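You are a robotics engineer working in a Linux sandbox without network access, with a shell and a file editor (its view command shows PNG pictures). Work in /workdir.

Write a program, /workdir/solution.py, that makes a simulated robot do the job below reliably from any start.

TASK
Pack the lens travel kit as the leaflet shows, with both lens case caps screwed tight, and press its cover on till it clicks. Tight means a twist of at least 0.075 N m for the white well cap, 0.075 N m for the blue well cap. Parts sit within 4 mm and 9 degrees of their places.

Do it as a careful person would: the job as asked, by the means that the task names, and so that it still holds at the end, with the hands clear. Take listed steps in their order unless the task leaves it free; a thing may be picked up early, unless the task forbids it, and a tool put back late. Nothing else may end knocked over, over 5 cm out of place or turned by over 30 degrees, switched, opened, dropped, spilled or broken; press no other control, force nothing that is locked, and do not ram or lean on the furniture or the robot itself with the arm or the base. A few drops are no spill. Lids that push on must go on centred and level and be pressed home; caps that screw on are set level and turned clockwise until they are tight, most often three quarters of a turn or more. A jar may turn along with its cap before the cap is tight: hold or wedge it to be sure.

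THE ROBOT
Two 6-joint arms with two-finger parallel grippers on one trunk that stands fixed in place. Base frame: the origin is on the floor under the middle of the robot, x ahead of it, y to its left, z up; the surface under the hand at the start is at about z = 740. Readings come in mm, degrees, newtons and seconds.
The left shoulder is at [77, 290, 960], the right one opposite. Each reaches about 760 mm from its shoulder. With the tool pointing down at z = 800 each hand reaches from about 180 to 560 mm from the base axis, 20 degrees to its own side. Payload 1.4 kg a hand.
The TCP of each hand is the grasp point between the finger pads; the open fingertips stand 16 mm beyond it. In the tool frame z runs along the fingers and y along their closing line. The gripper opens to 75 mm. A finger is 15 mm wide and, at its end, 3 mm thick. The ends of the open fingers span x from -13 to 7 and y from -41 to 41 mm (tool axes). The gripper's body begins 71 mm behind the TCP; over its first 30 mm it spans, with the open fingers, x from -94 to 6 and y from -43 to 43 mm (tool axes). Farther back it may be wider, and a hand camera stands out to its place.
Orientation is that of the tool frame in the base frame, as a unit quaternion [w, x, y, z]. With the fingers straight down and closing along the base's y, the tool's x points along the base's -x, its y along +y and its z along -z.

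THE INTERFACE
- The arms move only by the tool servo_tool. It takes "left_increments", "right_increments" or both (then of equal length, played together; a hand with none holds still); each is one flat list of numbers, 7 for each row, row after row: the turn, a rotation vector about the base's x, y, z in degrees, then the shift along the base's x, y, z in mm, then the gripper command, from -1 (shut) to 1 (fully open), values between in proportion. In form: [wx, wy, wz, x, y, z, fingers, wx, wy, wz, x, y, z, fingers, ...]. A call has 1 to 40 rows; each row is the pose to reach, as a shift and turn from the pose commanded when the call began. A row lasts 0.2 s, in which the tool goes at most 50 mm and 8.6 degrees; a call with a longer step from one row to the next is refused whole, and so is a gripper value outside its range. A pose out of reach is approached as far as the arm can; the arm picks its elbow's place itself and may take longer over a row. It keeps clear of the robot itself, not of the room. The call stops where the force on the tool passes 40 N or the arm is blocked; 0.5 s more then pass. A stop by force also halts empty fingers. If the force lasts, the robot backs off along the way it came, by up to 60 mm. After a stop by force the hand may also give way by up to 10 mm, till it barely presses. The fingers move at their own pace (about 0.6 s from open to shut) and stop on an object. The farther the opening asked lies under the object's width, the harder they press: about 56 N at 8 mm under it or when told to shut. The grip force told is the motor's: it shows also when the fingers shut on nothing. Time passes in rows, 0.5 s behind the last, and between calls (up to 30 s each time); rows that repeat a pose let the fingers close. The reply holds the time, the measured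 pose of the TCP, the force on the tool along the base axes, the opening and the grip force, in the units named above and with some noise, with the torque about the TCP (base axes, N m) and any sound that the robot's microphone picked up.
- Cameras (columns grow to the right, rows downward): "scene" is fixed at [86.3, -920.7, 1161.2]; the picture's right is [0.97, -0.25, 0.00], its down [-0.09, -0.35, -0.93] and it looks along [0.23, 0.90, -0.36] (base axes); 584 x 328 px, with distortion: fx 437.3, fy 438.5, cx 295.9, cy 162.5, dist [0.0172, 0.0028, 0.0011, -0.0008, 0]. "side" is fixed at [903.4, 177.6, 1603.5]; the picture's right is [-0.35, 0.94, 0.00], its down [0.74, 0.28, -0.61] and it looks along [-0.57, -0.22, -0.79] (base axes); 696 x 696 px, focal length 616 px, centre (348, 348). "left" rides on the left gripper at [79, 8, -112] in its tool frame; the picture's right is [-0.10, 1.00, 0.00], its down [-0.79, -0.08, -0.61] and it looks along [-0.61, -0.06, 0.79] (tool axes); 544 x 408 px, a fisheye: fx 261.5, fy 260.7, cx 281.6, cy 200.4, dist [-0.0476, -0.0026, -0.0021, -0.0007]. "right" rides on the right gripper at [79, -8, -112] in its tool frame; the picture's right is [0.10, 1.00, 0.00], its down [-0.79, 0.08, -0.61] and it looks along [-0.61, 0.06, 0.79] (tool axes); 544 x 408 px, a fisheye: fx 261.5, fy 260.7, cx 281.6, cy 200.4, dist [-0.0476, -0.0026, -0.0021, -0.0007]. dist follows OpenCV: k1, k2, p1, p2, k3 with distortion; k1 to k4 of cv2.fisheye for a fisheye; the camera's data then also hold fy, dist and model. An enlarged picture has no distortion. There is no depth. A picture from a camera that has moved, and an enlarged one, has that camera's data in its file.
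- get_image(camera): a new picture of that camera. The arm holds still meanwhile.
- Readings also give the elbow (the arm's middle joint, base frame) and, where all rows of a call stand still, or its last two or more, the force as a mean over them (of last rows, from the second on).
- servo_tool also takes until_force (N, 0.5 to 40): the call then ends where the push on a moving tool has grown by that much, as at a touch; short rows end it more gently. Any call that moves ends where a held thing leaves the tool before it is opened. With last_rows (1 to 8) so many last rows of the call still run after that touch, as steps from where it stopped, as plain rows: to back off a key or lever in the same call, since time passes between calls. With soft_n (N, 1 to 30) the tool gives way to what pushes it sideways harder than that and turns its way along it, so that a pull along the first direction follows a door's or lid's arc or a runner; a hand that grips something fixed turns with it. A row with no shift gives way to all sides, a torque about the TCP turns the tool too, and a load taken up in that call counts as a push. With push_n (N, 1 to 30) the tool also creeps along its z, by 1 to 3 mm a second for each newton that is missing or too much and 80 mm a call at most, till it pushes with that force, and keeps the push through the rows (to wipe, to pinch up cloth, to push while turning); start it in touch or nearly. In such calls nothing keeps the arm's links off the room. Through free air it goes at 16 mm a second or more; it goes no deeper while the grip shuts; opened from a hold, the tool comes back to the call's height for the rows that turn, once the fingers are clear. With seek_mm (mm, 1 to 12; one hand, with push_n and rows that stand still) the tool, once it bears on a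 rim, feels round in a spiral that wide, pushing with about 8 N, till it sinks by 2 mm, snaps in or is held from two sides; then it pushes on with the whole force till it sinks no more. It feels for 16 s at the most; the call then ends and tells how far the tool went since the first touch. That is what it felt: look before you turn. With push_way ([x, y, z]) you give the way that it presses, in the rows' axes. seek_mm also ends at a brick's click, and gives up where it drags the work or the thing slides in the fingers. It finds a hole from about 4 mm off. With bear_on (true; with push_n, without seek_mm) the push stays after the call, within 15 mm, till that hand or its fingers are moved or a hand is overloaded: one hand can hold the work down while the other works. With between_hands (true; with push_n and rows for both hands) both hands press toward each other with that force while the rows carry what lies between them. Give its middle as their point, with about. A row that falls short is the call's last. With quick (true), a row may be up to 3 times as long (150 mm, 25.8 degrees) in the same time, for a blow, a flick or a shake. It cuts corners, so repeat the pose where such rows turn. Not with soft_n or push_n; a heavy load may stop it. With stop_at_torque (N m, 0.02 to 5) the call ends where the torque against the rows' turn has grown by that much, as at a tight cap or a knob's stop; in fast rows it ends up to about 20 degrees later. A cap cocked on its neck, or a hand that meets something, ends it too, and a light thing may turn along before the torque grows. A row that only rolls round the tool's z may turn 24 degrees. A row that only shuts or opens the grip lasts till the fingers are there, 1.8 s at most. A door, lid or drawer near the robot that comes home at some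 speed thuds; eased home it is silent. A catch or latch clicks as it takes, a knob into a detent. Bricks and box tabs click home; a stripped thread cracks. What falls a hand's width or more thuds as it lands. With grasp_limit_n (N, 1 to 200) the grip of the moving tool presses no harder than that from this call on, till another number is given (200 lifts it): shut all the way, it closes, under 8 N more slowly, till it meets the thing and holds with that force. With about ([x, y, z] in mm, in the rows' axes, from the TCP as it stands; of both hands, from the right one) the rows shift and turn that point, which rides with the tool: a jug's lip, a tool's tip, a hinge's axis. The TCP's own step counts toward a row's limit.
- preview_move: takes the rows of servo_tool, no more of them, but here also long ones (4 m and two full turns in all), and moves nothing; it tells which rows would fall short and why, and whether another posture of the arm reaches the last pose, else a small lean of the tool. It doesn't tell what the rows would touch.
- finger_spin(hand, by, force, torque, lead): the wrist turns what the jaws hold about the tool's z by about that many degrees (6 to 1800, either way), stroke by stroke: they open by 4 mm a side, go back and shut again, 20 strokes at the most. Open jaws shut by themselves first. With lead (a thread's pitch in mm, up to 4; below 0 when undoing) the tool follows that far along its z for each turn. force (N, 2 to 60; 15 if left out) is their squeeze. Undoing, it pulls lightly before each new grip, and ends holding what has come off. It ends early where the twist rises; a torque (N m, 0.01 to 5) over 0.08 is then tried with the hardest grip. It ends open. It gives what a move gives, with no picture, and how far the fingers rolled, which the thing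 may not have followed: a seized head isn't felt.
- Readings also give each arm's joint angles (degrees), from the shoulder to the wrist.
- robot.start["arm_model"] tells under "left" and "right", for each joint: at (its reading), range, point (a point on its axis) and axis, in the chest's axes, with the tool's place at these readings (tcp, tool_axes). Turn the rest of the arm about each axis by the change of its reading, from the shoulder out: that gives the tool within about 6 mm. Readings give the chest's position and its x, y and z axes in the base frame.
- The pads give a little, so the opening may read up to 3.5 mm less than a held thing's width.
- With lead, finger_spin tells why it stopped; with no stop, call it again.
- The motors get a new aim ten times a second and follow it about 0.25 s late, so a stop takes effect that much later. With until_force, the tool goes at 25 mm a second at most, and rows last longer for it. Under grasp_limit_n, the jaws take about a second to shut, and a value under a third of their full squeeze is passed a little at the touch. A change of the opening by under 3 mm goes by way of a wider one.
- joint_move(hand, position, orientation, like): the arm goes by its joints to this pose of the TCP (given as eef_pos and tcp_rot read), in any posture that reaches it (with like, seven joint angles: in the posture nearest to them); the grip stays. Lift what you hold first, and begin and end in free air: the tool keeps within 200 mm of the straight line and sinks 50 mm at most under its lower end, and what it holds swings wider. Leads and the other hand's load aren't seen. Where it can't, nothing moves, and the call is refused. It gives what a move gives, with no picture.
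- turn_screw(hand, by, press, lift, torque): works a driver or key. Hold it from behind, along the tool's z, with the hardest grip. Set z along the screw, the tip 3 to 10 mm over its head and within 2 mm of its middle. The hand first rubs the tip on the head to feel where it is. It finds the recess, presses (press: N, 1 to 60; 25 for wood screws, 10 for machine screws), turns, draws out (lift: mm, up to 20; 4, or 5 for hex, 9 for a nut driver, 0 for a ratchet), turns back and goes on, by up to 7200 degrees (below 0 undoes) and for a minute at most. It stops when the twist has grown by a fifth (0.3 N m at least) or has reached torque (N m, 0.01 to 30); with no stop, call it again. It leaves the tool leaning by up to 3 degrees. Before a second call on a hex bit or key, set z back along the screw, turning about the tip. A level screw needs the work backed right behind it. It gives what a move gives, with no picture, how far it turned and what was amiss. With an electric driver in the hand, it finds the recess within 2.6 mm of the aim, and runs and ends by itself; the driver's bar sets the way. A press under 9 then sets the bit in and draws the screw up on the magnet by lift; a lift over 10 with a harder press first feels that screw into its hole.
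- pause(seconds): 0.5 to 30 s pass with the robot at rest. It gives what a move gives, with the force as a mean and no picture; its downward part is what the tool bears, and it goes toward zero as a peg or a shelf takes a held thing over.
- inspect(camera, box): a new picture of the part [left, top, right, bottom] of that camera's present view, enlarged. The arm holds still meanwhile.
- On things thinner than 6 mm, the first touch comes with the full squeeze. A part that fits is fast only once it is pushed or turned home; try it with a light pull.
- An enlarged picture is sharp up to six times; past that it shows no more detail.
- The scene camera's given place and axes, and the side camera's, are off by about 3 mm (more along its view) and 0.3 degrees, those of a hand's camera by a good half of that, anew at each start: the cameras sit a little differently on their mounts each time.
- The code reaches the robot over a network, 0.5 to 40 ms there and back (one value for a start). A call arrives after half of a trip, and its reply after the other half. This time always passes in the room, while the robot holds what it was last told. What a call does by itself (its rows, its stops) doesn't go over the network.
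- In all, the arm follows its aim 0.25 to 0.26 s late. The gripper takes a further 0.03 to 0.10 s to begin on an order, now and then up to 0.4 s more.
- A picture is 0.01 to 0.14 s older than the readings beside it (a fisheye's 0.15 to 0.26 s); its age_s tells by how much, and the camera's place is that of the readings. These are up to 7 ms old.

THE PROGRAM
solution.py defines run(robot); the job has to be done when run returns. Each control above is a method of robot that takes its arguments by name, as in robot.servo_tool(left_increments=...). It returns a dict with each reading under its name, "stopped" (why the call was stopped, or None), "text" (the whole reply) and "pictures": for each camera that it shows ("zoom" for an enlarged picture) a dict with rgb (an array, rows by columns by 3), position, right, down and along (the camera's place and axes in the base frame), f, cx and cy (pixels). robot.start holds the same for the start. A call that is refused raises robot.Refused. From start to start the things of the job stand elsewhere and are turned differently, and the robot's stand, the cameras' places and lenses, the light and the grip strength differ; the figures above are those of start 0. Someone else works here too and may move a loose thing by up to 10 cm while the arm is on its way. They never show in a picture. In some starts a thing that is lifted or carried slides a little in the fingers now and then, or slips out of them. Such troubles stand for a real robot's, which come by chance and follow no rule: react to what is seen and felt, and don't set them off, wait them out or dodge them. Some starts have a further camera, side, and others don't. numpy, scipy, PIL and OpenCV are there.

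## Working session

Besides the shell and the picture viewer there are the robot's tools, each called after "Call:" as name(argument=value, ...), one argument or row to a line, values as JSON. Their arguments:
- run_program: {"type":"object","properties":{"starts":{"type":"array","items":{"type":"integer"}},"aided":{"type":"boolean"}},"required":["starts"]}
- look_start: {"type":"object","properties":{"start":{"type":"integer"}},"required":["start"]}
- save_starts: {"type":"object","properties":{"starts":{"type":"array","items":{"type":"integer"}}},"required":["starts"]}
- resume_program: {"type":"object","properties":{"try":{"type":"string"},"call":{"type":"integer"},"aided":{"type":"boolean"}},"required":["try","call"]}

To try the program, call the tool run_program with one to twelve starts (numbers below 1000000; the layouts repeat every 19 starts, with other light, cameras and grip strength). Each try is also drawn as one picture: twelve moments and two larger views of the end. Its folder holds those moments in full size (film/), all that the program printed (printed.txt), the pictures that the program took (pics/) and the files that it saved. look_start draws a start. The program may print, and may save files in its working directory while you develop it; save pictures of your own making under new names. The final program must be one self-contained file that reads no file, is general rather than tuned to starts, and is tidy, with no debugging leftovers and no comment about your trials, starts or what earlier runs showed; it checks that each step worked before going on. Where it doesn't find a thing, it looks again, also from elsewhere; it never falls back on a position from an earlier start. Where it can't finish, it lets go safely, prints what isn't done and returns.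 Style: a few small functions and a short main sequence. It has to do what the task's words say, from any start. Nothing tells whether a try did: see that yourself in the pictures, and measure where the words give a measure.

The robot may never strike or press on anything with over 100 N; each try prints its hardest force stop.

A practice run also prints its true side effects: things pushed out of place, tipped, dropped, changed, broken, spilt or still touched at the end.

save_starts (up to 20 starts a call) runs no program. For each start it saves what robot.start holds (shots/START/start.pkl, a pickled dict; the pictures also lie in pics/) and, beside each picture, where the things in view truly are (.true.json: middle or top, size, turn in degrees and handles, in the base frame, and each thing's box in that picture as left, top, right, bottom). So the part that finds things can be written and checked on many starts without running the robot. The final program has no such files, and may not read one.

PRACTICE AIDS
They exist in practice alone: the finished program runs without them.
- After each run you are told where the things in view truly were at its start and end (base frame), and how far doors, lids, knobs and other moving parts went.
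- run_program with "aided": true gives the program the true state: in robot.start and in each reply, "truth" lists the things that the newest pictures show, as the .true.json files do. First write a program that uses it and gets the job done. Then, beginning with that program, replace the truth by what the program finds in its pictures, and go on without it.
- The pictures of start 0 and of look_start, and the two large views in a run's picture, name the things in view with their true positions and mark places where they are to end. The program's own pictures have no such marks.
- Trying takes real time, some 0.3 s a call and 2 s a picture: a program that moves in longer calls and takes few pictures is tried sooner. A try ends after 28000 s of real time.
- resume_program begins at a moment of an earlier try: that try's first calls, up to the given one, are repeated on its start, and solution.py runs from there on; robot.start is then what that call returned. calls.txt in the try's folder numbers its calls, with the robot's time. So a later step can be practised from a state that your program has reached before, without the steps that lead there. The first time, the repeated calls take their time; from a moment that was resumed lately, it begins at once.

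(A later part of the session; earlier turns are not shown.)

```bash
cd /workdir && cat src/p3_vision.py src/p4_hand.py
```

```text
# ---------------------------------------------------------------- seeing

class View:
    """An undistorted picture from a hand's camera, with the arm's readings at that time."""

    def __init__(self, hand, picture):
        self.hand, self.q, self.play, self.gap = hand, hand.q, hand.play, hand.gap
        self.raw, self.f = picture['rgb'], picture['f']
        self.centre = np.array([picture['cx'], picture['cy']]) - 0.5
        self.refresh()

    def refresh(self):
        """Takes over the hand's newest calibration and white balance."""
        self.tool = self.hand.pose_at(self.q, self.play)
        self.pose = self.tool @ self.hand.camera
        self.rgb = cv2.GaussianBlur(np.float32(self.raw / self.hand.white), (0, 0), 0.8)
        self.hide([])

    def project(self, points):
        c = apply(inv(self.pose), points)
        return np.float32(np.clip(c[..., :2] / np.maximum(c[..., 2:], 1), -9, 9) * self.f + self.centre)

    def rays(self, pixels):
        flat = (pixels - self.centre) / self.f
        return flat @ self.pose[:3, :2].T + self.pose[:3, 2]

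    def draw(self, image, points, value):
        cv2.fillConvexPoly(image, np.int32(cv2.convexHull(self.project(points)) * 8), value, shift=3)

    def hide(self, solids):
        """Marks where the fingers and these solids may be in the way."""
        self.free = np.ones(self.rgb.shape[:2], np.uint8)
        for points in [apply(self.tool, s) for s in finger_solids(self.gap)] + solids:
            if apply(inv(self.pose), points)[:, 2].min() > 5:
                self.draw(self.free, points, 0)
        self.free = cv2.erode(self.free, None, iterations=1 + int(self.f / 150), borderValue=0)


def sample(image, pixels, mode=cv2.INTER_LINEAR):
    flat = np.float32(pixels).reshape(len(pixels), -1, 2)
    values = cv2.remap(image, flat, None, mode, borderMode=cv2.BORDER_REPLICATE)
    return values.reshape(pixels.shape[:-1] + image.shape[2:])


def likeness(rgb, paint):
    """How well colours match a paint, from 0 to 1, and how much of its hue they hold."""
    hue, saturation, value = cv2.split(cv2.cvtColor(rgb, cv2.COLOR_RGB2HSV))
    off = abs((hue - HUES[paint] + 180) % 360 - 180)
    chroma = saturation * value
    return ramp(off, 22, 11) * ramp(saturation, 0.17, 0.33) * ramp(chroma, 0.02, 0.05), chroma * ramp(off, 50, 0)


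def outline(view, solids, T):
    """Points of the thing at pose T where one paint visibly ends, their normals in the picture, and that paint."""
    labels = np.zeros(view.free.shape, np.uint8)
    points, normals, owners = [], [], []
    for corners, paint in solids:
        view.draw(labels, apply(T, corners), PAINTS.index(paint))
        pixels = view.project(apply(T, corners))
        hull = cv2.convexHull(pixels, returnPoints=False)[:, 0]
        loop = np.r_[hull, hull[0]]
        sides = np.diff(pixels[loop], axis=0)
        run = np.r_[0, np.cumsum(norm(sides) + 1e-6)]
        count = int(np.clip(run[-1] / 3, 8, 120))
        along = (np.arange(count) + 0.5) * run[-1] / count
        points.append(np.array([np.interp(along, run, c) for c in corners[loop].T]).T)
        normals.append(unit(sides[np.searchsorted(run, along) - 1, ::-1]) * [1, -1])
        owners.append(np.full(count, PAINTS.index(paint)))
    points, normals, owners = map(np.concatenate, (points, normals, owners))
    pixels = view.project(apply(T, points))
    inner, outer = (sample(labels, pixels + d * normals, cv2.INTER_NEAREST) for d in (-1.2, 2))
    keep = (inner == owners) & (outer != inner) & (owners * sample(view.free, pixels, cv2.INTER_NEAREST) > 0)
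    normals[outer > inner] *= -1
    return points[keep], normals[keep], np.maximum(inner, outer)[keep]


def edge_strength(view, pixels, normals, step, paint):
    """How strongly the paint ends at these pixels, going along the normals."""
    def colour(d):
        return sample(view.rgb, pixels + d * normals)
    if paint not in HUES:
        rise = colour(step).min(-1) - colour(-step).min(-1)
        return {'dark': rise, 'white': -rise, 'clear': abs(rise)}[paint]
    drop = likeness(colour(-step), paint)[1] - likeness(colour(step), paint)[1]
    return drop * likeness(colour(-step - 1.5), paint)[0] * (1 - likeness(colour(step + 3), paint)[0])


def trace(view, solids, T, reach):
    """Finds the edges within reach of the outline. Each gives a plane through the camera that its point lies on.

    Returns rows of: the point, the plane's normal and offset, a pixel's size there, and whether there is an edge.
    """
    points, normals, paints = outline(view, solids, T)
    rows = [np.zeros((0, 9))]
    for paint in set(paints):
        X, n = points[paints == paint], normals[paints == paint]
        pixels = view.project(apply(T, X))
        size = np.maximum(apply(inv(view.pose) @ T, X)[:, 2], 30) / view.f
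        half = np.maximum(reach / size, 2.5)[:, None, None]
        line = np.linspace(-1, 1, 25)
        strength = edge_strength(view, pixels[:, None] + half * line[:, None] * n[:, None], n[:, None],
                                 np.maximum(half / 12, 0.9), PAINTS[paint])
        best = np.clip((strength * (1 - 0.4 * line ** 2)).argmax(1), 1, 23)
        a, b, c = (strength[np.arange(len(X)), best + k] for k in (-1, 0, 1))
        peak = line[best] + np.clip((c - a) / np.maximum(4 * b - 2 * a - 2 * c, 1e-9), -1, 1) / 12
        edge = pixels + (peak * half.ravel())[:, None] * n
        plane = unit(np.cross(view.rays(edge), view.rays(edge + n[:, ::-1] * [1, -1])))
        found = b > max(0.012, (0.12 if PAINTS[paint] in HUES else 0.25) * np.percentile(b, 80))
        rows.append(np.c_[X, plane, plane @ view.pose[:3, 3], size, found])
    return np.vstack(rows)


Fit = collections.namedtuple('Fit', 'pose support count covariance')


def fit(views, solids, guess, spread, reach=5):
    """Moves a thing from its guessed pose till its outline lies on the pictures' edges.

    spread tells how well the guess is known: the turns about the thing's own axes, then the shifts along them.
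    Each picture may show the thing a little fatter or leaner, and the cameras of all but the first may be a little off.
    """
    T, flaws, axes = guess, np.zeros(4 * len(views)), block_diag(guess[:3, :3], guess[:3, :3], np.eye(4 * len(views)))
    prior = axes / np.r_[spread, 0.2, 0.001, 0.001, 0.001, [0.2, 0.5, 0.5, 0.5] * (len(views) - 1)] ** 2 @ axes.T
    for span in np.geomspace(reach, 0.7, 7):
        traces = [trace(view, solids, T, span) for view in views]
        edges = [rows[rows[:, 8] > 0] for rows in traces]
        X, plane, offset, size = np.split(np.vstack(edges)[:, :8], [3, 6, 7], axis=1)
        if len(X) < 12:
            return Fit(guess, 0, 0, np.eye(6) * 1e4)
        noise, by_view = np.hypot(0.3 * size[:, 0], 0.06), block_diag(*(rows[:, [8, 3, 4, 5]] for rows in edges))
        for _ in range(4):
            P = apply(T, X)
            miss = offset[:, 0] - by_view @ flaws - (P * plane).sum(1)
            scale = noise * max(1, 2 * np.median(abs(miss) / noise))
            weight = min(1, 30 * len(views) / len(X)) / (scale + miss ** 2 / scale / 2) ** 2
            J = np.c_[np.radians(np.cross(P - T[:3, 3], plane)), plane, by_view]
            H = J.T * weight @ J + prior
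            step = np.linalg.solve(H, J.T @ (weight * miss) + prior @ np.r_[change(T, guess), -flaws])
            T, flaws = changed(T, step[:6]), flaws + step[6:]
    count = int((abs(miss) < 3 * noise + 0.2).sum())
    return Fit(T, count / sum(map(len, traces)), count, np.linalg.inv(H)[:6, :6])


def match_kit(view, guess, reach, yaws, scales=(1,)):
    """The best match, and its score, of the kit's print within reach of the guess."""
    def grid(margin):
        x, y = np.meshgrid(np.arange(-101 - margin, 102 + margin, 2), np.arange(-71 - margin, 72 + margin, 2))
        return np.dstack([x, y, 0 * x])

    def detail(image):
        return cv2.GaussianBlur(image, (0, 0), 1.2) - cv2.GaussianBlur(image, (0, 0), 5)

    pattern = np.ones((72, 102), np.float32)
    for corners, _ in KIT_PRINT:
        cv2.fillConvexPoly(pattern, cv2.convexHull(np.int32((corners[:, :2] + [101, 71]) * 4)), 0, shift=3)
    pattern, grey, field, matches = detail(pattern), view.rgb.min(-1), grid(reach), []
    for yaw, scale in itertools.product(yaws, scales):
        T = shift(*(scale - 1) * (guess - view.pose)[:3, 3]) @ guess @ turn(z=yaw)
        scores = cv2.matchTemplate(detail(sample(grey, view.project(apply(T, field)))), pattern, cv2.TM_CCOEFF_NORMED)
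        _, score, _, (i, j) = cv2.minMaxLoc(scores)
        matches.append(Find(score, T @ shift(2 * i - reach, 2 * j - reach)))
    return surest(matches)


def paint_share(view, part, T):
    """The share of the part's painted faces, at pose T, that show that paint. A white cap has to show its letter."""
    if part.paint == 'white':
        letter, rim = (sample(view.rgb, view.project(apply(T, lathe(*((r, 11) for r in radii)))))
                       for radii in ((1, 2.5, 4, 5.5), (10.5, 12.5)))
        white = np.median(rim.max(1))
        return ramp(letter.max(1).min() / white, 0.93, 0.8) * ramp(np.mean(rim.min(1) > 0.75 * white), 0.7, 1)
    mask = np.zeros_like(view.free)
    for corners, paint in part.showing:
        view.draw(mask, apply(T, corners), int(paint == part.paint))
    colours = view.rgb[cv2.erode(mask, None) & view.free > 0]
    return likeness(colours[None], part.paint)[0].mean() if len(colours) else 0


def ground_share(views, part, T):
    """The share of the ground about a part at pose T that is grey, or dark where it has to be a rack."""
    ring = apply(T, lathe((part.size[0] / 2 + 10, 12 * part.racked)))
    colours = np.vstack([sample(view.rgb, view.project(ring)) for view in views])
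    light = colours.max(1)
    return np.mean((np.ptp(colours, axis=1) < 0.04 + 0.12 * light) & (light < (0.55 if part.racked else 9)))


def paint_spots(views, paint, height, middle, reach):
    """The places at this height, within reach of middle, where the pictures agree on a small patch of a paint."""
    x, y = np.meshgrid(*(np.arange(m - r, m + r, 2.5) for m, r in zip(middle, reach)))
    field, votes, voters = np.dstack([x, y, 0 * x + height]), 0, 0.3
    for view in views:
        pixels = view.project(field)
        if paint in HUES:
            seen = sample(likeness(view.rgb, paint)[0], pixels)
            patch = cv2.GaussianBlur(seen, (0, 0), 2) - cv2.GaussianBlur(seen, (0, 0), 12)
        else:
            seen = cv2.medianBlur(sample(np.log(view.rgb.min(-1) + 0.02), pixels), 5)
            patch = cv2.morphologyEx(seen, cv2.MORPH_TOPHAT, np.ones((17, 17)))
            patch = cv2.GaussianBlur(ramp(patch, 0.05, 0.25), (0, 0), 3)
            patch -= cv2.GaussianBlur(patch, (0, 0), 8)
        weight = sample(view.free, pixels, cv2.INTER_NEAREST) * ramp(norm(field - view.pose[:3, 3]), 650, 300)
        votes, voters = votes + weight * patch, voters + weight
    score = votes / voters
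    peaks = (score == cv2.dilate(score, np.ones((11, 11)))) & (score > 0.07)
    return field[peaks][np.argsort(-score[peaks])]


def views_of(views, point, count=4):
    """The nearest of the pictures that show this point."""
    showing = [view for view in views if sample(view.free, view.project([point]), cv2.INTER_NEAREST)[0]]
    return sorted(showing, key=lambda view: norm(view.pose[:3, 3] - point))[:count]


Find = collections.namedtuple('Find', 'score pose')


def surest(finds):
    return max(finds, key=lambda find: find.score)


def stand(views, part, guess, reach=6):
    """Fits a part that rests on the table, a tray or a rack near the guess."""
    seen = fit(views, part.showing, guess, [0.3, 0.3, 0.01 if part.turns is ROUND else 15, reach, reach, 2], reach)
    return Find(seen.support, seen.pose)


def rate(views, part, T):
    """How well each picture by itself bears out the part's outline, paint and ground at about pose T."""
    fits = [fit([view], part.showing, T, [0.3, 0.3, 1, 1, 1, 0.5], 3) for view in views]
    support = sum(seen.count for seen in fits) / (10 + sum(seen.count / max(seen.support, 0.1) for seen in fits))
    paint = ramp(np.mean([paint_share(view, part, T) for view in views]), 0.05, 0.25 if part.racked else 0.55)
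    return Find(support * paint * ramp(ground_share(views, part, T), 0.15, 0.4), T)


def search(views, part, middle=(515, -30), reach=(350, 600)):
    """All the places where these pictures show such a part, the surest first."""
    level = TRAY + 2 if part.racked else (TABLE + TRAY) / 2
    yaws = (-90,) if part.turns is ROUND or part.racked else range(0, 360 // len(part.turns), 20)
    length, width, _ = np.ptp([corners for corners, paint in part.solids if paint == part.paint][0], axis=0)
    slides = [x for x in range(-21, 22, 7) if abs(x) < (length - width) / 2 + 2]
    finds = []
    for spot in paint_spots(views, part.paint, level + part.core[2], middle, reach)[:14]:
        near = views_of(views, spot)
        guesses = [shift(*spot) @ turn(z=yaw) @ shift(*[x, 0, 0] - part.core) for yaw in yaws for x in slides]
        guesses.sort(key=lambda T: -sum(trace(view, part.showing, T, 4)[:, 8].sum() for view in near))
        best = surest(stand(near, part, T) for T in guesses[:4])
        if best.score > 0.2:
            finds.append(rate(near, part, stand(near, part, best.pose).pose))
    return sorted(finds, key=lambda find: -find.score)


# ---------------------------------------------------------------- moving

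CRUISE = 905


class Hand:
    """One arm with its gripper and camera. Its poses are true ones, as far as the arm's errors are known."""

    def __init__(self, robot, side):
        self.robot, self.side, self.sign = robot, side, 1 if side == 'left' else -1
        self.base, self.body = np.array([60.0, 300 * self.sign, 960]), gripper_solids(self.sign)
        self.errors, self.drift, self.white = ERROR_MEAN, np.eye(4), np.full(3, 170.0)
        self.q, self.play, self.heard = np.zeros(6), 0, ''
        self.note(robot.start)
        self.command, self.doubt, self.opening = self.reading, 1, 75
        self.lens = robot.start['pictures'][side]
        self.mount, self.mount_error = inv(self.reading) @ camera_pose(self.lens), np.eye(4)

    def note(self, reply):
        w, x, y, z = reply[self.side + '_tcp_rot']
        self.reading = pose(Rotation.from_quat([x, y, z, w]).as_matrix(), reply[self.side + '_eef_pos'])
        q = joints(self.base, self.reading)
        self.play = np.clip(self.play + (q[0] - self.q[0]) / 0.15, -1, 1)
        self.q, self.gap, self.reply, self.still = q, reply[self.side + '_finger_gap'], reply, False
        self.heard += reply.get('heard') or ''

    def pose_at(self, q, play):
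        return self.drift @ true_pose(self.base, q, play, self.errors)

    @property
    def pose(self):
        return self.pose_at(self.q, self.play)

    @property
    def camera(self):
        return self.mount_error @ self.mount

    def reading_for(self, T):
        reading = T
        for _ in range(3):
            q = joints(self.base, reading)
            reading = T @ inv(self.pose_at(q, self.play)) @ forward(self.base, q)
        return reading

    def pushing(self, T, force):
        """The command under which the soft joints make the tool, held up at pose T, push with this force."""
        reading = self.reading_for(T)
        q = joints(self.base, reading)
        levers = np.array([(forward(self.base, q + d) - forward(self.base, q))[:3, 3] for d in np.eye(6)])
        torques = np.degrees(levers @ force) / 1000
        return forward(self.base, np.clip(q + np.degrees(torques / STIFFNESS), JOINT_LOW, JOINT_HIGH))

    def posture(self, T):
        """By how many degrees the joints stay within their limits at pose T, and the elbow's angle there."""
        q = joints(self.base, T)
        if -8 < leeway(q) < 40:
            q = joints(self.base, self.reading_for(T))
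        return min(leeway(q), INWARD_SWING + self.sign * q[0]), q[2]

    def eased(self, T, elbow=0):
        """T, with the tool leaning outwards as far as the arm needs to reach it with its elbow so bent."""
        swing = math.radians(joints(self.base, T)[0])
        leaning = (changed(T, [a * math.sin(swing), -a * math.cos(swing), 0, 0, 0, 0]) for a in range(60))
        return next((U for U in leaning if np.greater(self.posture(U), (0, elbow)).all()), T)

    def send(self, commands, **options):
        """Plays these commanded poses; tells why the arm stopped, if it did."""
        for i in range(0, len(commands), 40):
            rows = [[*change(self.command, T), self.opening / 37.5 - 1] for T in commands[i:i + 40]]
            self.note(self.robot.servo_tool(**{self.side + '_increments': np.ravel(rows).tolist()}, **options))
            if self.reply['stopped'] or 'out of reach' in self.reply['text']:
                self.command, self.doubt = self.reading, 1
                return self.reply['stopped'] or 'out of reach'
            self.command = commands[i:i + 40][-1]
        return None

    def between(self, A, B, t):
        """A pose on the straight way from A to B, as far as the arm's reach and its wrist allow."""
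        qa, qb = joints(self.base, A), joints(self.base, B)
        T = pose(forward(self.base, qa + t * (qb - qa))[:3, :3], (A + t * (B - A))[:3, 3])
        drawn_in = (shift(*d * unit(self.base[:2] - T[:2, 3])) @ T for d in range(100))
        return next((U for U in drawn_in if joints(self.base, U)[2] > min(qa[2], qb[2], 40) - 2), T)

    def path(self, commands, step):
        """Rows through these commanded poses. The shoulder and elbow slow down early, or they overshoot and stick."""
        rows, ts = [], np.linspace(0, 1, 25)
        for A, B in zip([self.command] + commands, commands):
            line = [self.between(A, B, t) for t in ts]
            moves = np.array([change(*pair) for pair in zip(line, line[1:])])
            swings = abs(np.diff([joints(self.base, T)[1:3] / [1, 2] for T in line], axis=0)).max(1)
            ahead = np.cumsum(swings[::-1])[::-1] - swings / 2
            paces = [norm(moves[:, :3]) / 7.8, norm(moves[:, 3:]) / step, swings / np.minimum(0.4 + 0.45 * ahead, 5)]
            run = np.r_[0, np.cumsum(np.max(paces, axis=0) + 1e-6)]
            rows += [self.between(A, B, t) for t in np.interp(np.linspace(0, run[-1], int(run[-1]) + 2), run, ts)[1:]]
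        return rows

    def play_out(self, *commands, step):
        why = self.send(self.path(list(commands), step))
        if why:
            raise Trouble(f'the {self.side} arm was stopped: {why}')

    def move(self, *poses, step=35, elbow=0):
        self.play_out(*(self.reading_for(self.eased(self.eased(T, elbow))) for T in poses), step=step)

    def rest(self):
        """Waits in free air till the arm is still. Where it rests tells the robot's own command, which stops shift."""
        for _ in range(0 if self.still else 5):
            before = self.reading
            self.note(self.robot.pause(seconds=0.5))
            if norm((self.reading - before)[:3, 3]) < 1.2:
                print('     rest', self.side, change(self.command, self.reading), 'e %.0f' % self.q[2])  #D
                self.command = changed(self.command, self.doubt * change(self.command, self.reading))
                self.still, self.doubt = True, 0.5
                return

    def fly(self, T, height=CRUISE):
        """Goes up and across, to above T."""
        self.drift = np.eye(4)
        for _ in range(2):
            self.move(*(shift(z=max(0, height - end[2, 3])) @ end for end in (self.pose, T)), step=40, elbow=38)
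            self.rest()
            if norm((self.pose - T)[:2, 3]) < 9:
                return

    def settle(self, T):
        """Comes down to T, again and again till the joints' friction is made up for."""
        aim = shift(z=-1.5) @ T
        for tries in range(5):
            self.move(shift(z=18) @ aim, aim, aim, step=10)
            miss = (T - self.pose)[:3, 3]
            print('     settle', miss, 'e %.0f' % self.q[2])  #D
            if norm(miss) < 1.9 + 0.3 * tries:
                return
            aim = shift(*np.clip(0.8 * miss, -5, 5)) @ aim
        if norm(miss) > 5:
            raise Trouble(f'something is in the way of the {self.side} hand')

    def grip(self, opening):
        self.opening = min(opening, 75)
        self.send([self.command] * 2)

    def look(self, points=None):
        """A picture of the room about these points, or a wide one."""
        self.rest()
        box = [110, 40, 454, 70]
        if points is not None:
            c = apply(inv(self.pose @ self.camera), points).reshape(-1, 3)
            flat = np.clip(c[:, :2] / np.maximum(c[:, 2:], 1), -1.6, 1.6)
            middle = np.clip((flat.min(0) + flat.max(0)) / 2, -0.9, 0.9)
            half = np.clip(abs(flat - middle).max(), 0.18, 1.1)
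            (left, top), (right, bottom) = fisheye(self.lens, middle + [[-half, 0], [half, 0]])
            row, left = int(np.clip((top + bottom) / 2, 10, 398)), int(np.clip(left, 0, 500))
            box = [left, row - 10, int(np.clip(right, left + 40, 544)), row + 10]
        picture = self.robot.inspect(camera=self.side, box=box)['pictures']['zoom']
        self.reading = camera_pose(picture) @ inv(self.mount)
        self.q = joints(self.base, self.reading)
        return View(self, picture)

    def sight_fingers(self, views):
        """Learns how the camera sits on the gripper, from pictures that show the open fingers."""
        for view in views:
            view.pose = self.mount
            view.free[:] = 0
            view.free[:int(view.project([6, 0, -22])[1])] = 1
        fingers = [(solid, 'dark') for solid in finger_solids(75)]
        self.mount_error = inv(fit(views, fingers, np.eye(4), [0.01, 0.01, 0.01, 1.5, 1.5, 2]).pose)


def camera_pose(picture):
    axes = np.array([picture['right'], picture['down'], picture['along']]).T
    return pose(Rotation.from_matrix(axes).as_matrix(), picture['position'])


def fisheye(lens, flat):
    """The pixels that a fisheye lens gives to points on the plane at unit depth."""
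    angle = np.arctan(norm(flat))[:, None]
    bent = angle * (1 + angle ** [2, 4, 6, 8] @ np.array(lens['dist']))[:, None]
    return unit(flat) * bent * [lens['f'], lens['fy']] + [lens['cx'], lens['cy']]


class Kit:
    """The kit's base. Each sight of it tells where it is and refines the arms' errors, by a Kalman filter."""

    def __init__(self, hands, T):
        self.hands = hands
        self.state = np.r_[ERROR_MEAN, ERROR_MEAN, T[:2, 3], heading(T)]
        self.covariance = np.diag(np.r_[ERROR_SPREAD, ERROR_SPREAD, 50, 50, 20] ** 2)

    @staticmethod
    def pose_of(state):
        return shift(state[-3], state[-2], PLATE) @ turn(z=state[-1])

    @property
    def pose(self):
        return self.pose_of(self.state)

    def sight(self, view, guess):
        """Tells whether this picture shows the kit near the guess; if so, its camera's pose is set right by it."""
        seen = fit([view], KIT_BASE, guess, [3, 3, 3, 20, 20, 20], reach=3)
        if seen.support < 0.7:
            guess = match_kit(view, guess, 40, range(-9, 10, 3), (0.94, 1, 1.06)).pose
            seen = max(seen, fit([view], KIT_BASE, guess, [5, 5, 5, 30, 30, 30]), key=lambda f: f.count)
        print('     kit', view.hand.side, '%.2f' % seen.support, seen.count, change(self.pose, seen.pose))  #D
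        if seen.support < 0.6 or seen.count < 90:
            return False
        self.update(view, seen)
        view.pose = self.pose @ inv(seen.pose) @ view.pose
        return True

    def whiteness(self, view):
        """The colour of the white top in a picture that has sighted the kit."""
        spots = apply(self.pose, [[x, y, 0] for x in (-98, -54, -5, 70, 98) for y in (-26, -6, 28, 68)])
        return np.percentile(sample(view.raw, view.project(spots)), 70, axis=0)

    def update(self, view, seen):
        hand, in_tool = view.hand, inv(view.tool) @ seen.pose
        first = 23 * self.hands.index(hand)

        def miss(state):
            return change(self.pose_of(state), true_pose(hand.base, view.q, view.play, state[first:first + 23]) @ in_tool)

        now = miss(self.state)
        H = np.zeros((6, len(self.state)))
        for i in [*range(first, first + 23), -3, -2, -1]:
            H[:, i] = (now - miss(self.state + 0.01 * np.eye(len(self.state))[i])) / 0.01
        noise = seen.covariance + np.diag(np.repeat([0.08, 0.4], 3) ** 2 + (0.02 * now) ** 2)
        if now @ np.linalg.solve(H @ self.covariance @ H.T + noise, now) > 25:
            self.covariance[-3:, -3:] += np.diag(now[[3, 4, 2]] ** 2 + 1) * 10
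        gain = self.covariance @ H.T @ np.linalg.inv(H @ self.covariance @ H.T + noise)
        self.state, self.covariance = self.state + gain @ now, self.covariance - gain @ H @ self.covariance
        for hand, errors in zip(self.hands, self.state[:46].reshape(2, 23)):
            hand.errors = errors
```

```bash
cd /workdir && cat src/p5_bench.py src/p6_plan.py
```

```text
# ---------------------------------------------------------------- the bench

# Places to look from: x, y, z, and the tool's roll, outward lean and turn.
STATIONS = {'right': [(450, -50, 950, 10, 28, 20), (450, -250, 950, 0, 25, -10), (560, -380, 950, 0, 38, 10),
                      (450, -480, 950, -10, 25, 40), (270, -480, 950, 0, 0, -20), (270, -280, 950, 0, 5, 25),
                      (290, -70, 950, 0, 0, -20)],
            'left': [(420, 80, 950, -10, 25, -20), (520, 260, 950, 0, 30, 10), (440, 400, 950, 10, 20, -35),
                     (300, 400, 950, 0, 0, -20), (290, 140, 950, 0, 0, 25)]}
FIRST_STATIONS = [(420, -20, 950, 10, 25, 20), (350, 0, 960, 0, 15, 0), (450, 0, 970, 0, 35, 0)]
KIT_STATIONS = [(-90, 60, 900, 0, 0, -40), (-20, 20, 900, -12, 30, -80), (-30, 0, 885, 12, 20, 30),
                (-40, 20, 885, 0, 10, 85)]
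SIDESTEPS = [(0, 0, 0, 0, 0, 0), (-30, -50, -30, 0, 0, 30), (50, 30, -20, 0, 5, -30)]


def station(hand, x, y, z, roll, outward, spin):
    return shift(x, y, z) @ turn(z=bearing([x, y, z] - hand.base)) @ turn(roll, -outward) @ turn(z=spin) @ DOWN


class Bench:
    """The two hands, and what they have seen on the table."""

    def __init__(self, robot):
        self.hands = [Hand(robot, 'right'), Hand(robot, 'left')]
        self.parts, self.spares = leaflet_parts(), spare_parts()
        self.kit, self.tray, self.working, self.rounds = None, None, self.hands[1], 0

    def parking(self, hand):
        """Where an idle hand waits: aside, with its camera overlooking the kit."""
        x, y = self.kit.pose[:2, 3] if self.kit else (430, 30)
        place = np.array([300, y + 330 * hand.sign, 970])
        spin = np.clip(bearing([x, y, 0] - place) - bearing(place - hand.base), -75, 75)
        return station(hand, *place, 0, 0, spin) @ turn(y=-52)

    def use(self, hand):
        """Makes room for a hand."""
        idle, self.working = self.working, hand
        if idle is not hand:
            idle.fly(self.parking(idle))

    def visit(self, hand, stations):
        self.use(hand)
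        for place in stations:
            hand.fly(station(hand, *place), 885)
            yield hand.look()

    def find_kit(self):
        for view in self.visit(self.hands[0], FIRST_STATIONS):
            score, T = match_kit(view, shift(430, 30, PLATE), 200, range(0, 360, 5))
            if score > 0.4:
                self.kit = Kit(self.hands, T)
                return
        raise Trouble("the kit's base is not in sight")

    def kit_stations(self, hand):
        x, y = self.kit.pose[:2, 3]
        return [(x + dx, y + dy * hand.sign, *rest) for dx, dy, *rest in KIT_STATIONS]

    def calibrate(self, hand):
        """Learns the errors of an arm and its camera by looking at the kit from several sides."""
        corners = apply(self.kit.pose, KIT_CORNERS)
        wide, close = zip(*((view, hand.look(corners)) for view in self.visit(hand, self.kit_stations(hand))))
        hand.sight_fingers(wide)
        for view in close:
            view.refresh()
            if self.kit.sight(view, self.kit.pose):
                hand.white = self.kit.whiteness(view)

    def look_round(self):
        """Looks over the table, each time from other places. Each loose part gets the surest place that is vacant."""
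        sidestep, finds = SIDESTEPS[self.rounds % len(SIDESTEPS)], {}
        self.rounds += 1
        hands = self.working, self.other_hand(self.working)
        views = [view for hand in hands for view in self.visit(hand, np.add(STATIONS[hand.side], sidestep))]
        earlier = {part: part.pose for part in self.parts + self.spares if not part.packed}
        for part in earlier:
            part.pose, part.showing = None, sunk(part.solids, 12 * part.racked)
        for part in sorted(earlier, key=lambda part: -part.size.max()):
            if part.name not in finds:
                finds[part.name] = search(views, part)
                print('  find', part.name, *['%.2f %s' % (s, T[:3, 3].round()) for s, T in finds[part.name][:6] if s > 0.2])  #D
            places = [T for score, T in finds[part.name] if score > 0.4]
            places += [T for other, T in earlier.items() if other.name == part.name and T is not None]
            part.pose = next((T for T in places if self.vacant(part, T)), None)
        self.find_tray(views)

    def find_tray(self, views):
        """Fits the rim of the tray under the tool rack; the mirror and the tube in that rack tell about where it is."""
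        mirror, tube = (part for part in self.parts if part.solids is MIRROR or part.solids is TUBE)
        if all(part.pose is not None and not part.packed for part in (mirror, tube)):
            along = bearing((mirror.pose - tube.pose)[:, 3]) - 90
            self.tray = shift(*tube.pose[:2, 3], TABLE) @ turn(z=along) @ shift(-40, 13)
        if self.tray is not None:
            near = views_of(views, self.tray[:3, 3], 6)
            seen = fit(near, TRAY_RIM, self.tray, [0.01, 0.01, 3, 10, 10, 0.01], 10)
            print('  find tray %.2f' % seen.support, change(self.tray, seen.pose))  #D
            self.tray = seen.pose if seen.support > 0.4 else self.tray

    def find(self, part):
        for _ in SIDESTEPS:
            if part.pose is None:
                self.look_round()
        if part.pose is None:
            raise Trouble(f'the {part.name} is not in sight')

    def survey(self):
        """Finds the kit, the arms' errors and the parts."""
        self.find_kit()
        for hand in self.hands:
            self.calibrate(hand)
        for part in self.parts:
            self.find(part)

    def others(self, part):
        return [other for other in self.parts + self.spares if other is not part and other.pose is not None]

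    def vacant(self, part, T):
        taken = [(other.pose, other.size + 30 * (part.racked and other.racked)) for other in self.others(part)]
        taken.append((self.kit.pose, KIT_SIZE))
        return all(np.any(abs(apply(inv(U) @ T, part.core)[:2]) > size[:2] / 2 + 4) for U, size in taken)

    def other_hand(self, hand):
        return self.hands[hand is self.hands[0]]

    def look_at(self, hand, part, T, screens=()):
        """A close picture of a part at about pose T."""
        corners = apply(T, np.vstack([corners for corners, _ in part.solids]))
        view = hand.look(corners[:, None] + block((20, 20, -10), (20, 20, 10)))
        nearer = [other for other in self.others(part)
                  if norm((other.pose - view.pose)[:2, 3]) < norm((T - view.pose)[:2, 3]) and other.solids is not CASE]
        view.hide([hull for other in nearer for hull in other.hulls(other.pose)] + list(screens))
        return view

    def sight_kit(self, hand, screens=(), guess=None):
        """Looks at the kit and sets the hand's pose right by it; tells whether it was in sight."""
        guess = self.kit.pose if guess is None else guess
        packed = [part for part in self.parts if part.packed]
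        view = hand.look(apply(guess, KIT_CORNERS))
        view.hide([hull for part in packed for hull in part.hulls(guess @ part.seat)] + list(screens))
        if not self.kit.sight(view, guess):
            return False
        hand.drift = view.pose @ inv(hand.pose @ hand.camera) @ hand.drift
        for part in packed:
            part.pose = self.kit.pose @ part.seat
        return True

    def follow_kit(self, hand, screens=()):
        """Makes sure of the kit's place. If it is gone from there, each hand looks for it round about."""
        if self.sight_kit(hand, screens):
            return
        for watcher in (hand, self.other_hand(hand)):
            guess = match_kit(watcher.look(), self.kit.pose, 130, range(-60, 65, 5)).pose
            if self.sight_kit(watcher, screens, guess) or self.sight_kit(watcher, screens):
                return
        raise Trouble("the kit's base is not in sight")

    def obstacles(self, part):
        """The other parts, the tray and its rack, the leaflet that leans behind it, the kit and the table."""
        x, y = self.tray[:2, 3]
        walls = [(4, 238, 10, -157.5, 0), (4, 238, 10, 157.5, 0), (318, 4, 10, 0, -117.5), (318, 4, 10, 0, 117.5),
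                 (40, 220, 18, 40, 0), (318, 238, 2, 0, 0)]
        hulls = [hull for other in self.others(part) for hull in other.hulls(other.pose)]
        hulls += [apply(self.tray, block((w, d, h), x=dx, y=dy)) for w, d, h, dx, dy in walls]
        hulls.append(np.array([[x + dx, y + dy, TABLE + h] for dy in (88, 560) for dx, h in ((165, 0), (340, 280))]))
        return hulls + [apply(self.kit.pose, block((*KIT_SIZE[:2], -3))), block((4000, 4000, TABLE - 2))]


# ---------------------------------------------------------------- choosing a grip

# tool is the tool's pose on the part once the jaws have closed, reach that before.
Grip = collections.namedtuple('Grip', 'hand tool reach width')
Plan = collections.namedtuple('Plan', 'cost grip stopover')
TILTS = (*range(-30, 70, 5), *range(68, 79, 2))


def tool_on_part(hold, azimuth, tilt):
    """The tool's pose on a part: its pads on an upright line, the lowest fingertip corner at the hold's height."""
    height = hold.tips + hold.bite * math.cos(math.radians(tilt)) + 6.5 * abs(math.sin(math.radians(tilt)))
    return shift(hold.x, 0, height) @ turn(z=azimuth) @ turn(y=-tilt) @ DOWN @ shift(0.5, 0, hold.bite - 16)


def turned(costs, angle):
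    """The costs of the grips if the part stands turned by this angle."""
    return np.roll(costs, -angle // ROUND.step, axis=-1)


class Planner:
    """Weighs the grips on one part by how well the arms reach them and how clear they stay of other things."""

    def __init__(self, bench, part):
        self.bench, self.part = bench, part
        around = np.r_[np.arange(0, 360, 7.5) + heading(bench.kit.pose), np.arange(0, 360, 90) + heading(bench.tray)]
        self.ways = np.array([[math.cos(a) * math.cos(b), math.sin(a) * math.cos(b), math.sin(b)]
                              for a in np.radians(around) for b in np.radians([0, 10, 20, 32, 45, 60, 75, 90])])
        self.extents = np.array([(hull @ self.ways.T).max(0) for hull in bench.obstacles(part)])
        self.idle = {hand: bench.parking(bench.other_hand(hand)) for hand in bench.hands}

    def clearances(self, hulls):
        """How far these solids stay from each obstacle, if they come from above."""
        nearest = (np.array(hulls) @ self.ways.T).min(1)
        return (nearest[:, None] - self.extents).max(2).min(0)

    def cost(self, hand, T, width, slack=5, lift=25, bend=36):
        """Grows near the joints' limits, other things and the idle hand; a stretched arm is hard to steer."""
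        room, elbow = hand.posture(T)
        above, elbow = np.minimum(hand.posture(shift(z=lift) @ T), (room, elbow)) if room > 0 else (0, 0)
        if above <= 0:
            return np.inf
        clear = self.clearances(apply(T, finger_solids(width, slack) + hand.body))
        apart = norm((T - self.idle[hand])[:2, 3])
        return 10 * np.exp(np.r_[-room / 1.5, -1 - room / 6, (bend - elbow) / 6, -clear / 2.5, (130 - apart) / 15]).sum()

    def costs(self, T, taking, turns=(0,)):
        """The cost of each grip, by hand, hold, tilt and azimuth, to take or leave the part at pose T in any of these turns."""
        table = np.full((2, len(self.part.holds), len(TILTS), len(ROUND)), np.inf)
        for index in np.ndindex(table.shape):
            hold = self.part.holds[index[1]]
            if any((ROUND[index[3]] - angle) % 360 in hold.bearings for angle in turns):
                hand, tool, reach, width = self.grip(index)
                cost = self.cost(hand, T @ reach, width, 11, bend=28) if taking else self.cost(hand, T @ tool, width)
                table[index] = cost + (TILTS[index[2]] / 35) ** 2 + hold.risk
        return table

    def grip(self, index):
        """A part taken by an almost level tool is put down leaning a little, so that the camera stays off the tray."""
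        hold, tilt = self.part.holds[index[1]], TILTS[index[2]]
        tool, reach = (tool_on_part(hold, ROUND[index[3]], angle) for angle in (min(tilt, 68), tilt))
        return Grip(self.bench.hands[index[0]], tool, turn(z=hold.skew) @ reach @ turn(z=hold.roll), hold.width)

    def cheapest(self, costs):
        return self.grip(np.unravel_index(costs.argmin(), costs.shape))

    def picks(self):
        return self.costs(self.part.pose, True)

    def places(self):
        """The costs at the seat, where the camera of a steeply tilted tool sees little of the kit."""
        costs = self.costs(self.bench.kit.pose @ self.part.seat, False) + (np.array(TILTS)[:, None] / 48) ** 8
        costs[:, [hold.risk >= RISKY for hold in self.part.holds]] = np.inf
        return np.min([turned(costs, angle) for angle in self.part.turns], axis=0)

    def stopovers(self):
        """Free places on the tray where the part can be set down and gripped anew."""
        room = lathe((norm(self.part.size[:2]) / 2, 4))
        spots = [self.bench.tray @ shift(x, y, TRAY - TABLE) for x in (-105, -35, 110) for y in (-65, 0, 65)]
        return [T for T in spots if not self.part.racked and self.clearances([apply(T, room)]).min() > 4]

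    def plan(self):
        """The best grip that takes the part to its seat, or first to a stopover if that is much easier."""
        picks, places = self.picks(), self.places()
        plans = [Plan((picks + places).min(), self.cheapest(picks + places), None)]
        for spot in self.stopovers() if plans[0].cost > picks.min() + places.min() + 10 else []:
            costs = self.costs(spot, False, ROUND)
            for angle in ROUND:
                there, on = picks + turned(costs, angle), turned(costs, angle) + places
                plans.append(Plan(there.min() + on.min() + 10, self.cheapest(there), spot @ turn(z=angle)))
        return min(plans, key=lambda plan: plan.cost)

    def best_seat(self, grip, held):
        """The seat, in the turn that the hand best brings the held part to."""
        return min((self.part.seat @ turn(z=angle) for angle in self.part.turns),
                   key=lambda seat: self.cost(grip.hand, self.bench.kit.pose @ seat @ inv(held), grip.width))

    def opening(self, width, T):
        """The jaws' opening, at tool pose T, that leaves the most room to both the part and its neighbours."""
        def crowding(slack):
            clear = self.clearances(apply(T, finger_solids(width, slack)))
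            return np.exp(-np.r_[clear, slack / 2] / 2.5).sum()
        return width + min(range(6, 20, 2), key=crowding)


def share_out(bench, alike):
    """Of parts that are alike, gives each seat the one that is best brought there."""
    planners = [Planner(bench, part) for part in alike]
    picks, places = [(planner.picks(), planner.part.pose) for planner in planners], [p.places() for p in planners]
    best = min(itertools.permutations(picks),
               key=lambda order: sum(min((pick + place).min(), 1e3) for (pick, _), place in zip(order, places)))
    for part, (_, T) in zip(alike, best):
        part.pose = T
```

```bash
cd /workdir && cat src/p7_skills.py src/p8_main.py
```

```text
# ---------------------------------------------------------------- handling a part

TIGHT = 0.18  # N m; well over what the caps need, as the torque is only reckoned from the motors
CAP_PRESS = 10  # N; keeps the lens case wedged in its pocket


class Errand:
    """The way of one part, from where it stands to its seat. held is its pose in the tool's frame."""

    def __init__(self, bench, part):
        self.bench, self.part, self.planner = bench, part, Planner(bench, part)
        self.hand = self.held = None

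    @property
    def seat(self):
        return self.bench.kit.pose @ self.part.seat

    def close_on(self, width):
        self.hand.grip(0)
        print('     gap', self.hand.gap, self.hand.reply[self.hand.side + '_grasp_force'])  #D
        if not 0.8 * self.part.holds[0].width - 2 < self.hand.gap < width + 1.5:
            self.hand.grip(self.hand.gap + 8)
            raise Trouble('the fingers missed it')

    def approach(self, grip):
        """Comes down over the part, and makes sure of its place on the way."""
        bench, part, hand, views = self.bench, self.part, grip.hand, []
        self.hand = hand
        bench.use(hand)
        hand.opening = self.planner.opening(grip.width, part.pose @ grip.reach)
        T, part.pose = part.pose, None
        for go in (hand.fly, hand.move):
            go(shift(z=42) @ T @ grip.reach)
            views.append(bench.look_at(hand, part, T))
            old = T  #D
            T = stand(views, part, T, 8).pose
            print('     pre %.2f %.2f' % (stand(views[-1:], part, T, 3).score, paint_share(views[-1], part, T)), change(old, T), 'z %.1f' % T[2, 3])  #D
            if stand(views[-1:], part, T, 3).score < 0.35 or paint_share(views[-1], part, T) < 0.15:
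                raise Trouble('it is not where it was')
        part.pose = T

    def pick(self, grip):
        part, hand = self.part, self.hand
        T, part.pose = part.pose, None
        hand.settle(T @ grip.reach)
        self.close_on(grip.width)
        x, _, z = (inv(hand.pose) @ T @ grip.reach)[:3, 3]
        self.held, part.showing = shift(x, 0, z) @ inv(grip.tool), part.solids
        hand.move(shift(z=25) @ hand.pose, step=8)

    def measure(self, guess, spread, both=True):
        """Fits the part against the kit. The guess is a function, since the kit and the hand are set right first."""
        bench, hand, other = self.bench, self.hand, self.bench.other_hand(self.hand)
        solids = [apply(guess(), corners) for corners, _ in self.part.showing]
        gripper = list(apply(hand.pose, finger_solids(hand.gap) + hand.body))
        bench.follow_kit(hand, solids)
        views = [bench.look_at(hand, self.part, guess())]
        if both and bench.sight_kit(other, solids + gripper):
            views.append(bench.look_at(other, self.part, guess(), gripper))
        seen = max((fit(views, self.part.showing, guess(), spread, reach) for reach in (3, 9)), key=lambda f: f.count)
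        print('     seen %.2f' % seen.support, [len(trace(v, self.part.showing, seen.pose, 1)) for v in views], change(guess(), seen.pose))  #D
        return seen

    def sight_held(self, both=True):
        """Looks how the part sits in the fingers. It can slide and swivel along the pads, but not across them."""
        across = self.held[1, :3] ** 2
        swivel = 3 if self.part.solids is CASE else 0.1
        spread = np.r_[0.3 + 3 * across[:2], swivel, (2.5 if both else 1) / (1 + 3 * across ** 4)]
        seen = self.measure(lambda: self.hand.pose @ self.held, spread, both)
        if self.hand.gap < 2 or seen.support < 0.3:
            raise Trouble('it is no longer held as it should be')
        self.held = inv(self.hand.pose) @ seen.pose

    def over_seat(self, height):
        """The part's pose so high over its seat; it leans a little if the arm would else be stretched."""
        tool = self.hand.eased(shift(z=height) @ self.seat @ inv(self.held), 36)
        return pose((tool @ self.held)[:3, :3], self.seat[:3, 3] + [0, 0, height])

    def sunk_below(self, T):
        """How far the part is below this pose, if it is not beside it."""
        off = (T - self.hand.pose @ self.held)[:3, 3]
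        return off[2] if norm(off[:2]) < 13 else -np.inf

    def peck(self, aim):
        """Lowers the part onto its seat's mouth.

        A snug part comes down leaning and a little short, so that its lowest edge drops in. It is then pushed on
        against the far wall and set upright. The last push is straight down, so that a bevel can lead it in.
        """
        def tool(way, depth, leaning, short):
            tilt = np.degrees(np.cross([0, 0, 1], 1.4 * leaning * way / self.part.size))
            return aim @ shift(*-short * way) @ shift(z=-depth) @ turn(*tilt) @ inv(self.held)

        ways = [np.r_[self.part.snug * signs, 0] for signs in itertools.product((-1, 1), repeat=2)]
        way = min(ways, key=lambda way: self.planner.cost(self.hand, tool(way, 0, 1, 0), self.hand.gap, 0, 8))
        stages = [(-8, 1, 2.3, 0, 0), (6, 1, 2.3, 0, 0.4), (6, 1, 0, 3, 1), (6, 1, 0, 3, 1),
                  (6, 0, 0, 1.5, 2.5), (7, 0, 0, 0, 4)]
        self.hand.play_out(*(self.hand.pushing(tool(way, *stage), aim[:3, :3] @ (on * unit(way) - [0, 0, down]))
                             for *stage, on, down in stages), step=3.5)
        print('     peck', way[:2], (inv(self.seat) @ aim)[:2, 3], change(np.eye(4), inv(self.seat) @ self.hand.pose @ self.held))  #D

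    def insert(self):
        """Carries the part over its seat, measures it there and feels for the mouth in a widening spiral."""
        hand = self.hand
        depth = -self.part.seat[2, 3] if self.part.seat[2, 3] < 0 else 9
        for _ in range(3):
            before = self.seat
            hand.fly(self.seat @ inv(self.held), 945 if self.part.solids is HANDLE else CRUISE)
            self.sight_held(both=False)
            if norm((self.seat - before)[:3, 3]) < 10:
                break
        hand.move(self.over_seat(depth + 60) @ inv(self.held))
        for tries in range(14):
            hand.move(*(self.over_seat(depth + z) @ inv(self.held) for z in (25, 8)), step=12)
            hand.rest()
            if tries % 2 == 0:
                self.sight_held()
            mouth = self.over_seat(depth)
            self.peck(shift(*apply(turn(z=137 * tries), [0.7 * math.sqrt(max(tries - 1, 0)), 0, 0])) @ mouth)
            if self.sunk_below(mouth) > np.clip(depth / 2, 4, 7):
                hand.play_out(hand.pushing(self.over_seat(-1) @ inv(self.held), [0, 0, -3]), step=4)
                print('     home', change(np.eye(4), inv(self.seat) @ hand.pose @ self.held))  #D
                if self.sunk_below(self.seat) > -4.5:
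                    return
            hand.move(shift(z=5 + (mouth - hand.pose @ self.held)[2, 3]) @ hand.pose, step=6)
        raise Trouble('it would not go in')

    def let_go(self):
        hand = self.hand
        hand.send(hand.path([shift(z=-3) @ hand.reading], 10))
        hand.grip(self.planner.opening(hand.gap + 1, hand.pose))
        hand.move(shift(z=40) @ hand.pose, step=10)

    def regrip(self):
        """Grips the cap anew, where a hand has the longest stroke ahead of it."""
        bench, planner = self.bench, self.planner
        self.let_go()
        bench.follow_kit(self.hand, self.part.hulls(self.seat))
        costs = planner.costs(self.seat, False)[:, :1]
        strokes = np.cumprod([turned(costs, -angle) < 15 for angle in range(0, 195, 15)], axis=0).sum(0)
        costs[bench.hands.index(self.hand)] -= 3
        self.hand, tool, _, width = planner.cheapest(costs - 2 * strokes + (np.array(TILTS)[:, None] / 18) ** 2)
        height = 0 if self.hand is bench.working else CRUISE
        bench.use(self.hand)
        self.hand.opening, self.held = planner.opening(width, self.seat @ tool), inv(tool)
        self.hand.fly(shift(z=30) @ self.seat @ tool, height)
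        bench.follow_kit(self.hand, self.part.hulls(self.seat))
        self.hand.settle(self.seat @ tool)
        self.close_on(width)

    def twist(self):
        """Presses the cap down and turns it clockwise; tells how far, and whether it met the set torque."""
        hand, start = self.hand, self.hand.pose
        arc = (self.seat @ turn(z=-angle) @ inv(self.seat) @ start for angle in np.arange(0, 200, 2.5))
        arc = itertools.takewhile(lambda T: self.planner.cost(hand, shift(z=3) @ T, hand.gap, 0, 0) < 20, arc)
        commands = [hand.pushing(T, [0, 0, -CAP_PRESS]) for T in arc]
        hand.play_out(*commands[:1], step=8)
        why = hand.send(commands, stop_at_torque=TIGHT)
        return (20 - heading(hand.pose @ inv(start))) % 360 - 20, 'torque' in (why or '')

    def screw_tight(self):
        """Turns the cap, stroke by stroke, till a fresh grip meets the set torque at once."""
        total = 0
        for _ in range(10):
            self.regrip()
            angle, tight = self.twist()
            total += angle
            print('     twist', self.hand.side, 'tilt %.0f turn %.0f' % (180 - lean(self.hand.pose), angle), tight, self.hand.gap, (inv(self.seat) @ self.hand.pose @ self.held)[:3, 3])  #D
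            if tight and angle < 15:
                if total < 200:
                    raise Trouble('it jammed on its neck')
                return
        raise Trouble('it did not get tight')

    def press_home(self):
        """Presses on the cover, harder each time, till it has clicked."""
        hand, T = self.hand, self.hand.pose
        for force in (12, 18, 25):
            hand.send(hand.path([hand.pushing(T, [0, 0, -force])] * 2, 6))
            if 'snap' in hand.heard or 'click' in hand.heard:
                return
        raise Trouble('it did not click')

    def check_seated(self):
        """Looks, if need be from several sides, whether the part sits in its place, and notes where it stands."""
        part, hand = self.part, self.hand
        part.showing = sunk(part.solids, -part.seat[2, 3])
        for place in self.bench.kit_stations(hand):
            seen = self.measure(lambda: self.seat, [2, 2, 0.5, 1, 1, 3])
            off = change(self.seat, seen.pose)
            if seen.support > 0.3:
                part.pose, part.packed = seen.pose, norm(off[:3]) < 8 and norm(off[3:]) < 4
            if part.packed:
                return
            hand.fly(station(hand, *place))
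        raise Trouble('it does not sit in its place')

    def set_down(self, T):
        self.hand.fly(T @ inv(self.held))
        self.hand.move(*(shift(z=z) @ T @ inv(self.held) for z in (20, -5)), step=8)
        self.let_go()

    def run(self):
        """Takes the part to its seat and makes it fast there, or takes it to a stopover."""
        part = self.part
        for _ in range(2):  # An awkward grip is chosen anew after the close look.
            cost, grip, stopover = self.planner.plan()
            print('==', part.name, REC.n, grip.hand.side, 'cost %.1f width %d tilt %.0f z %.0f' % (cost, grip.width, 180 - lean(grip.tool), grip.tool[2, 3]), part.pose[:3, 3], 'HOP' * (stopover is not None))  #D
            if cost > 1000:
                part.pose = None
                raise Trouble('no hand gets at it')
            self.approach(grip)
            if cost < 8:
                break
        self.pick(grip)
        if stopover is not None:
            return self.set_down(stopover)
        part.seat, self.hand.heard = self.planner.best_seat(grip, self.held), ''
        self.insert()
        if part.name.endswith('cap'):
            self.screw_tight()
        elif part.solids is HANDLE:
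            self.press_home()
        self.let_go()
        self.check_seated()


def back_off(hand):
    """Lowers what the hand may hold till it rests, lets go and rises."""
    if hand.opening == 0 and hand.gap > 2:
        for _ in range(25):
            if hand.send(hand.path([shift(z=-8) @ hand.command], 8)) or (hand.reading - hand.command)[2, 3] > 6:
                break
    hand.grip(max(hand.opening, hand.gap + 8))
    hand.send(hand.path([hand.reading_for(hand.eased(shift(z=60) @ hand.pose))], 10))


def pack(bench, part):
    for _ in range(5):
        try:
            bench.find(part)
            alike = [other for other in bench.others(None) if other.name == part.name and not other.packed]
            if len(alike) > 1:
                share_out(bench, alike)
            Errand(bench, part).run()
        except Trouble as trouble:
            print(f'The {part.name}: {trouble}.')
            print('TROUBLE', REC.n)  #D
            back_off(bench.working)
        if part.packed:
            return
    raise Trouble(f'the {part.name} could not be packed')


def run(robot):
    bench = Bench(robot)
    try:
        bench.survey()
        for part in bench.parts:
            pack(bench, part)
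        bench.use(None)
        print('The kit is packed and its cover has clicked on.')
    except (Trouble, robot.Refused) as trouble:
        back_off(bench.working)
        print(f'Stopped: {trouble}. Not done:', ', '.join(part.name for part in bench.parts if not part.packed))
```

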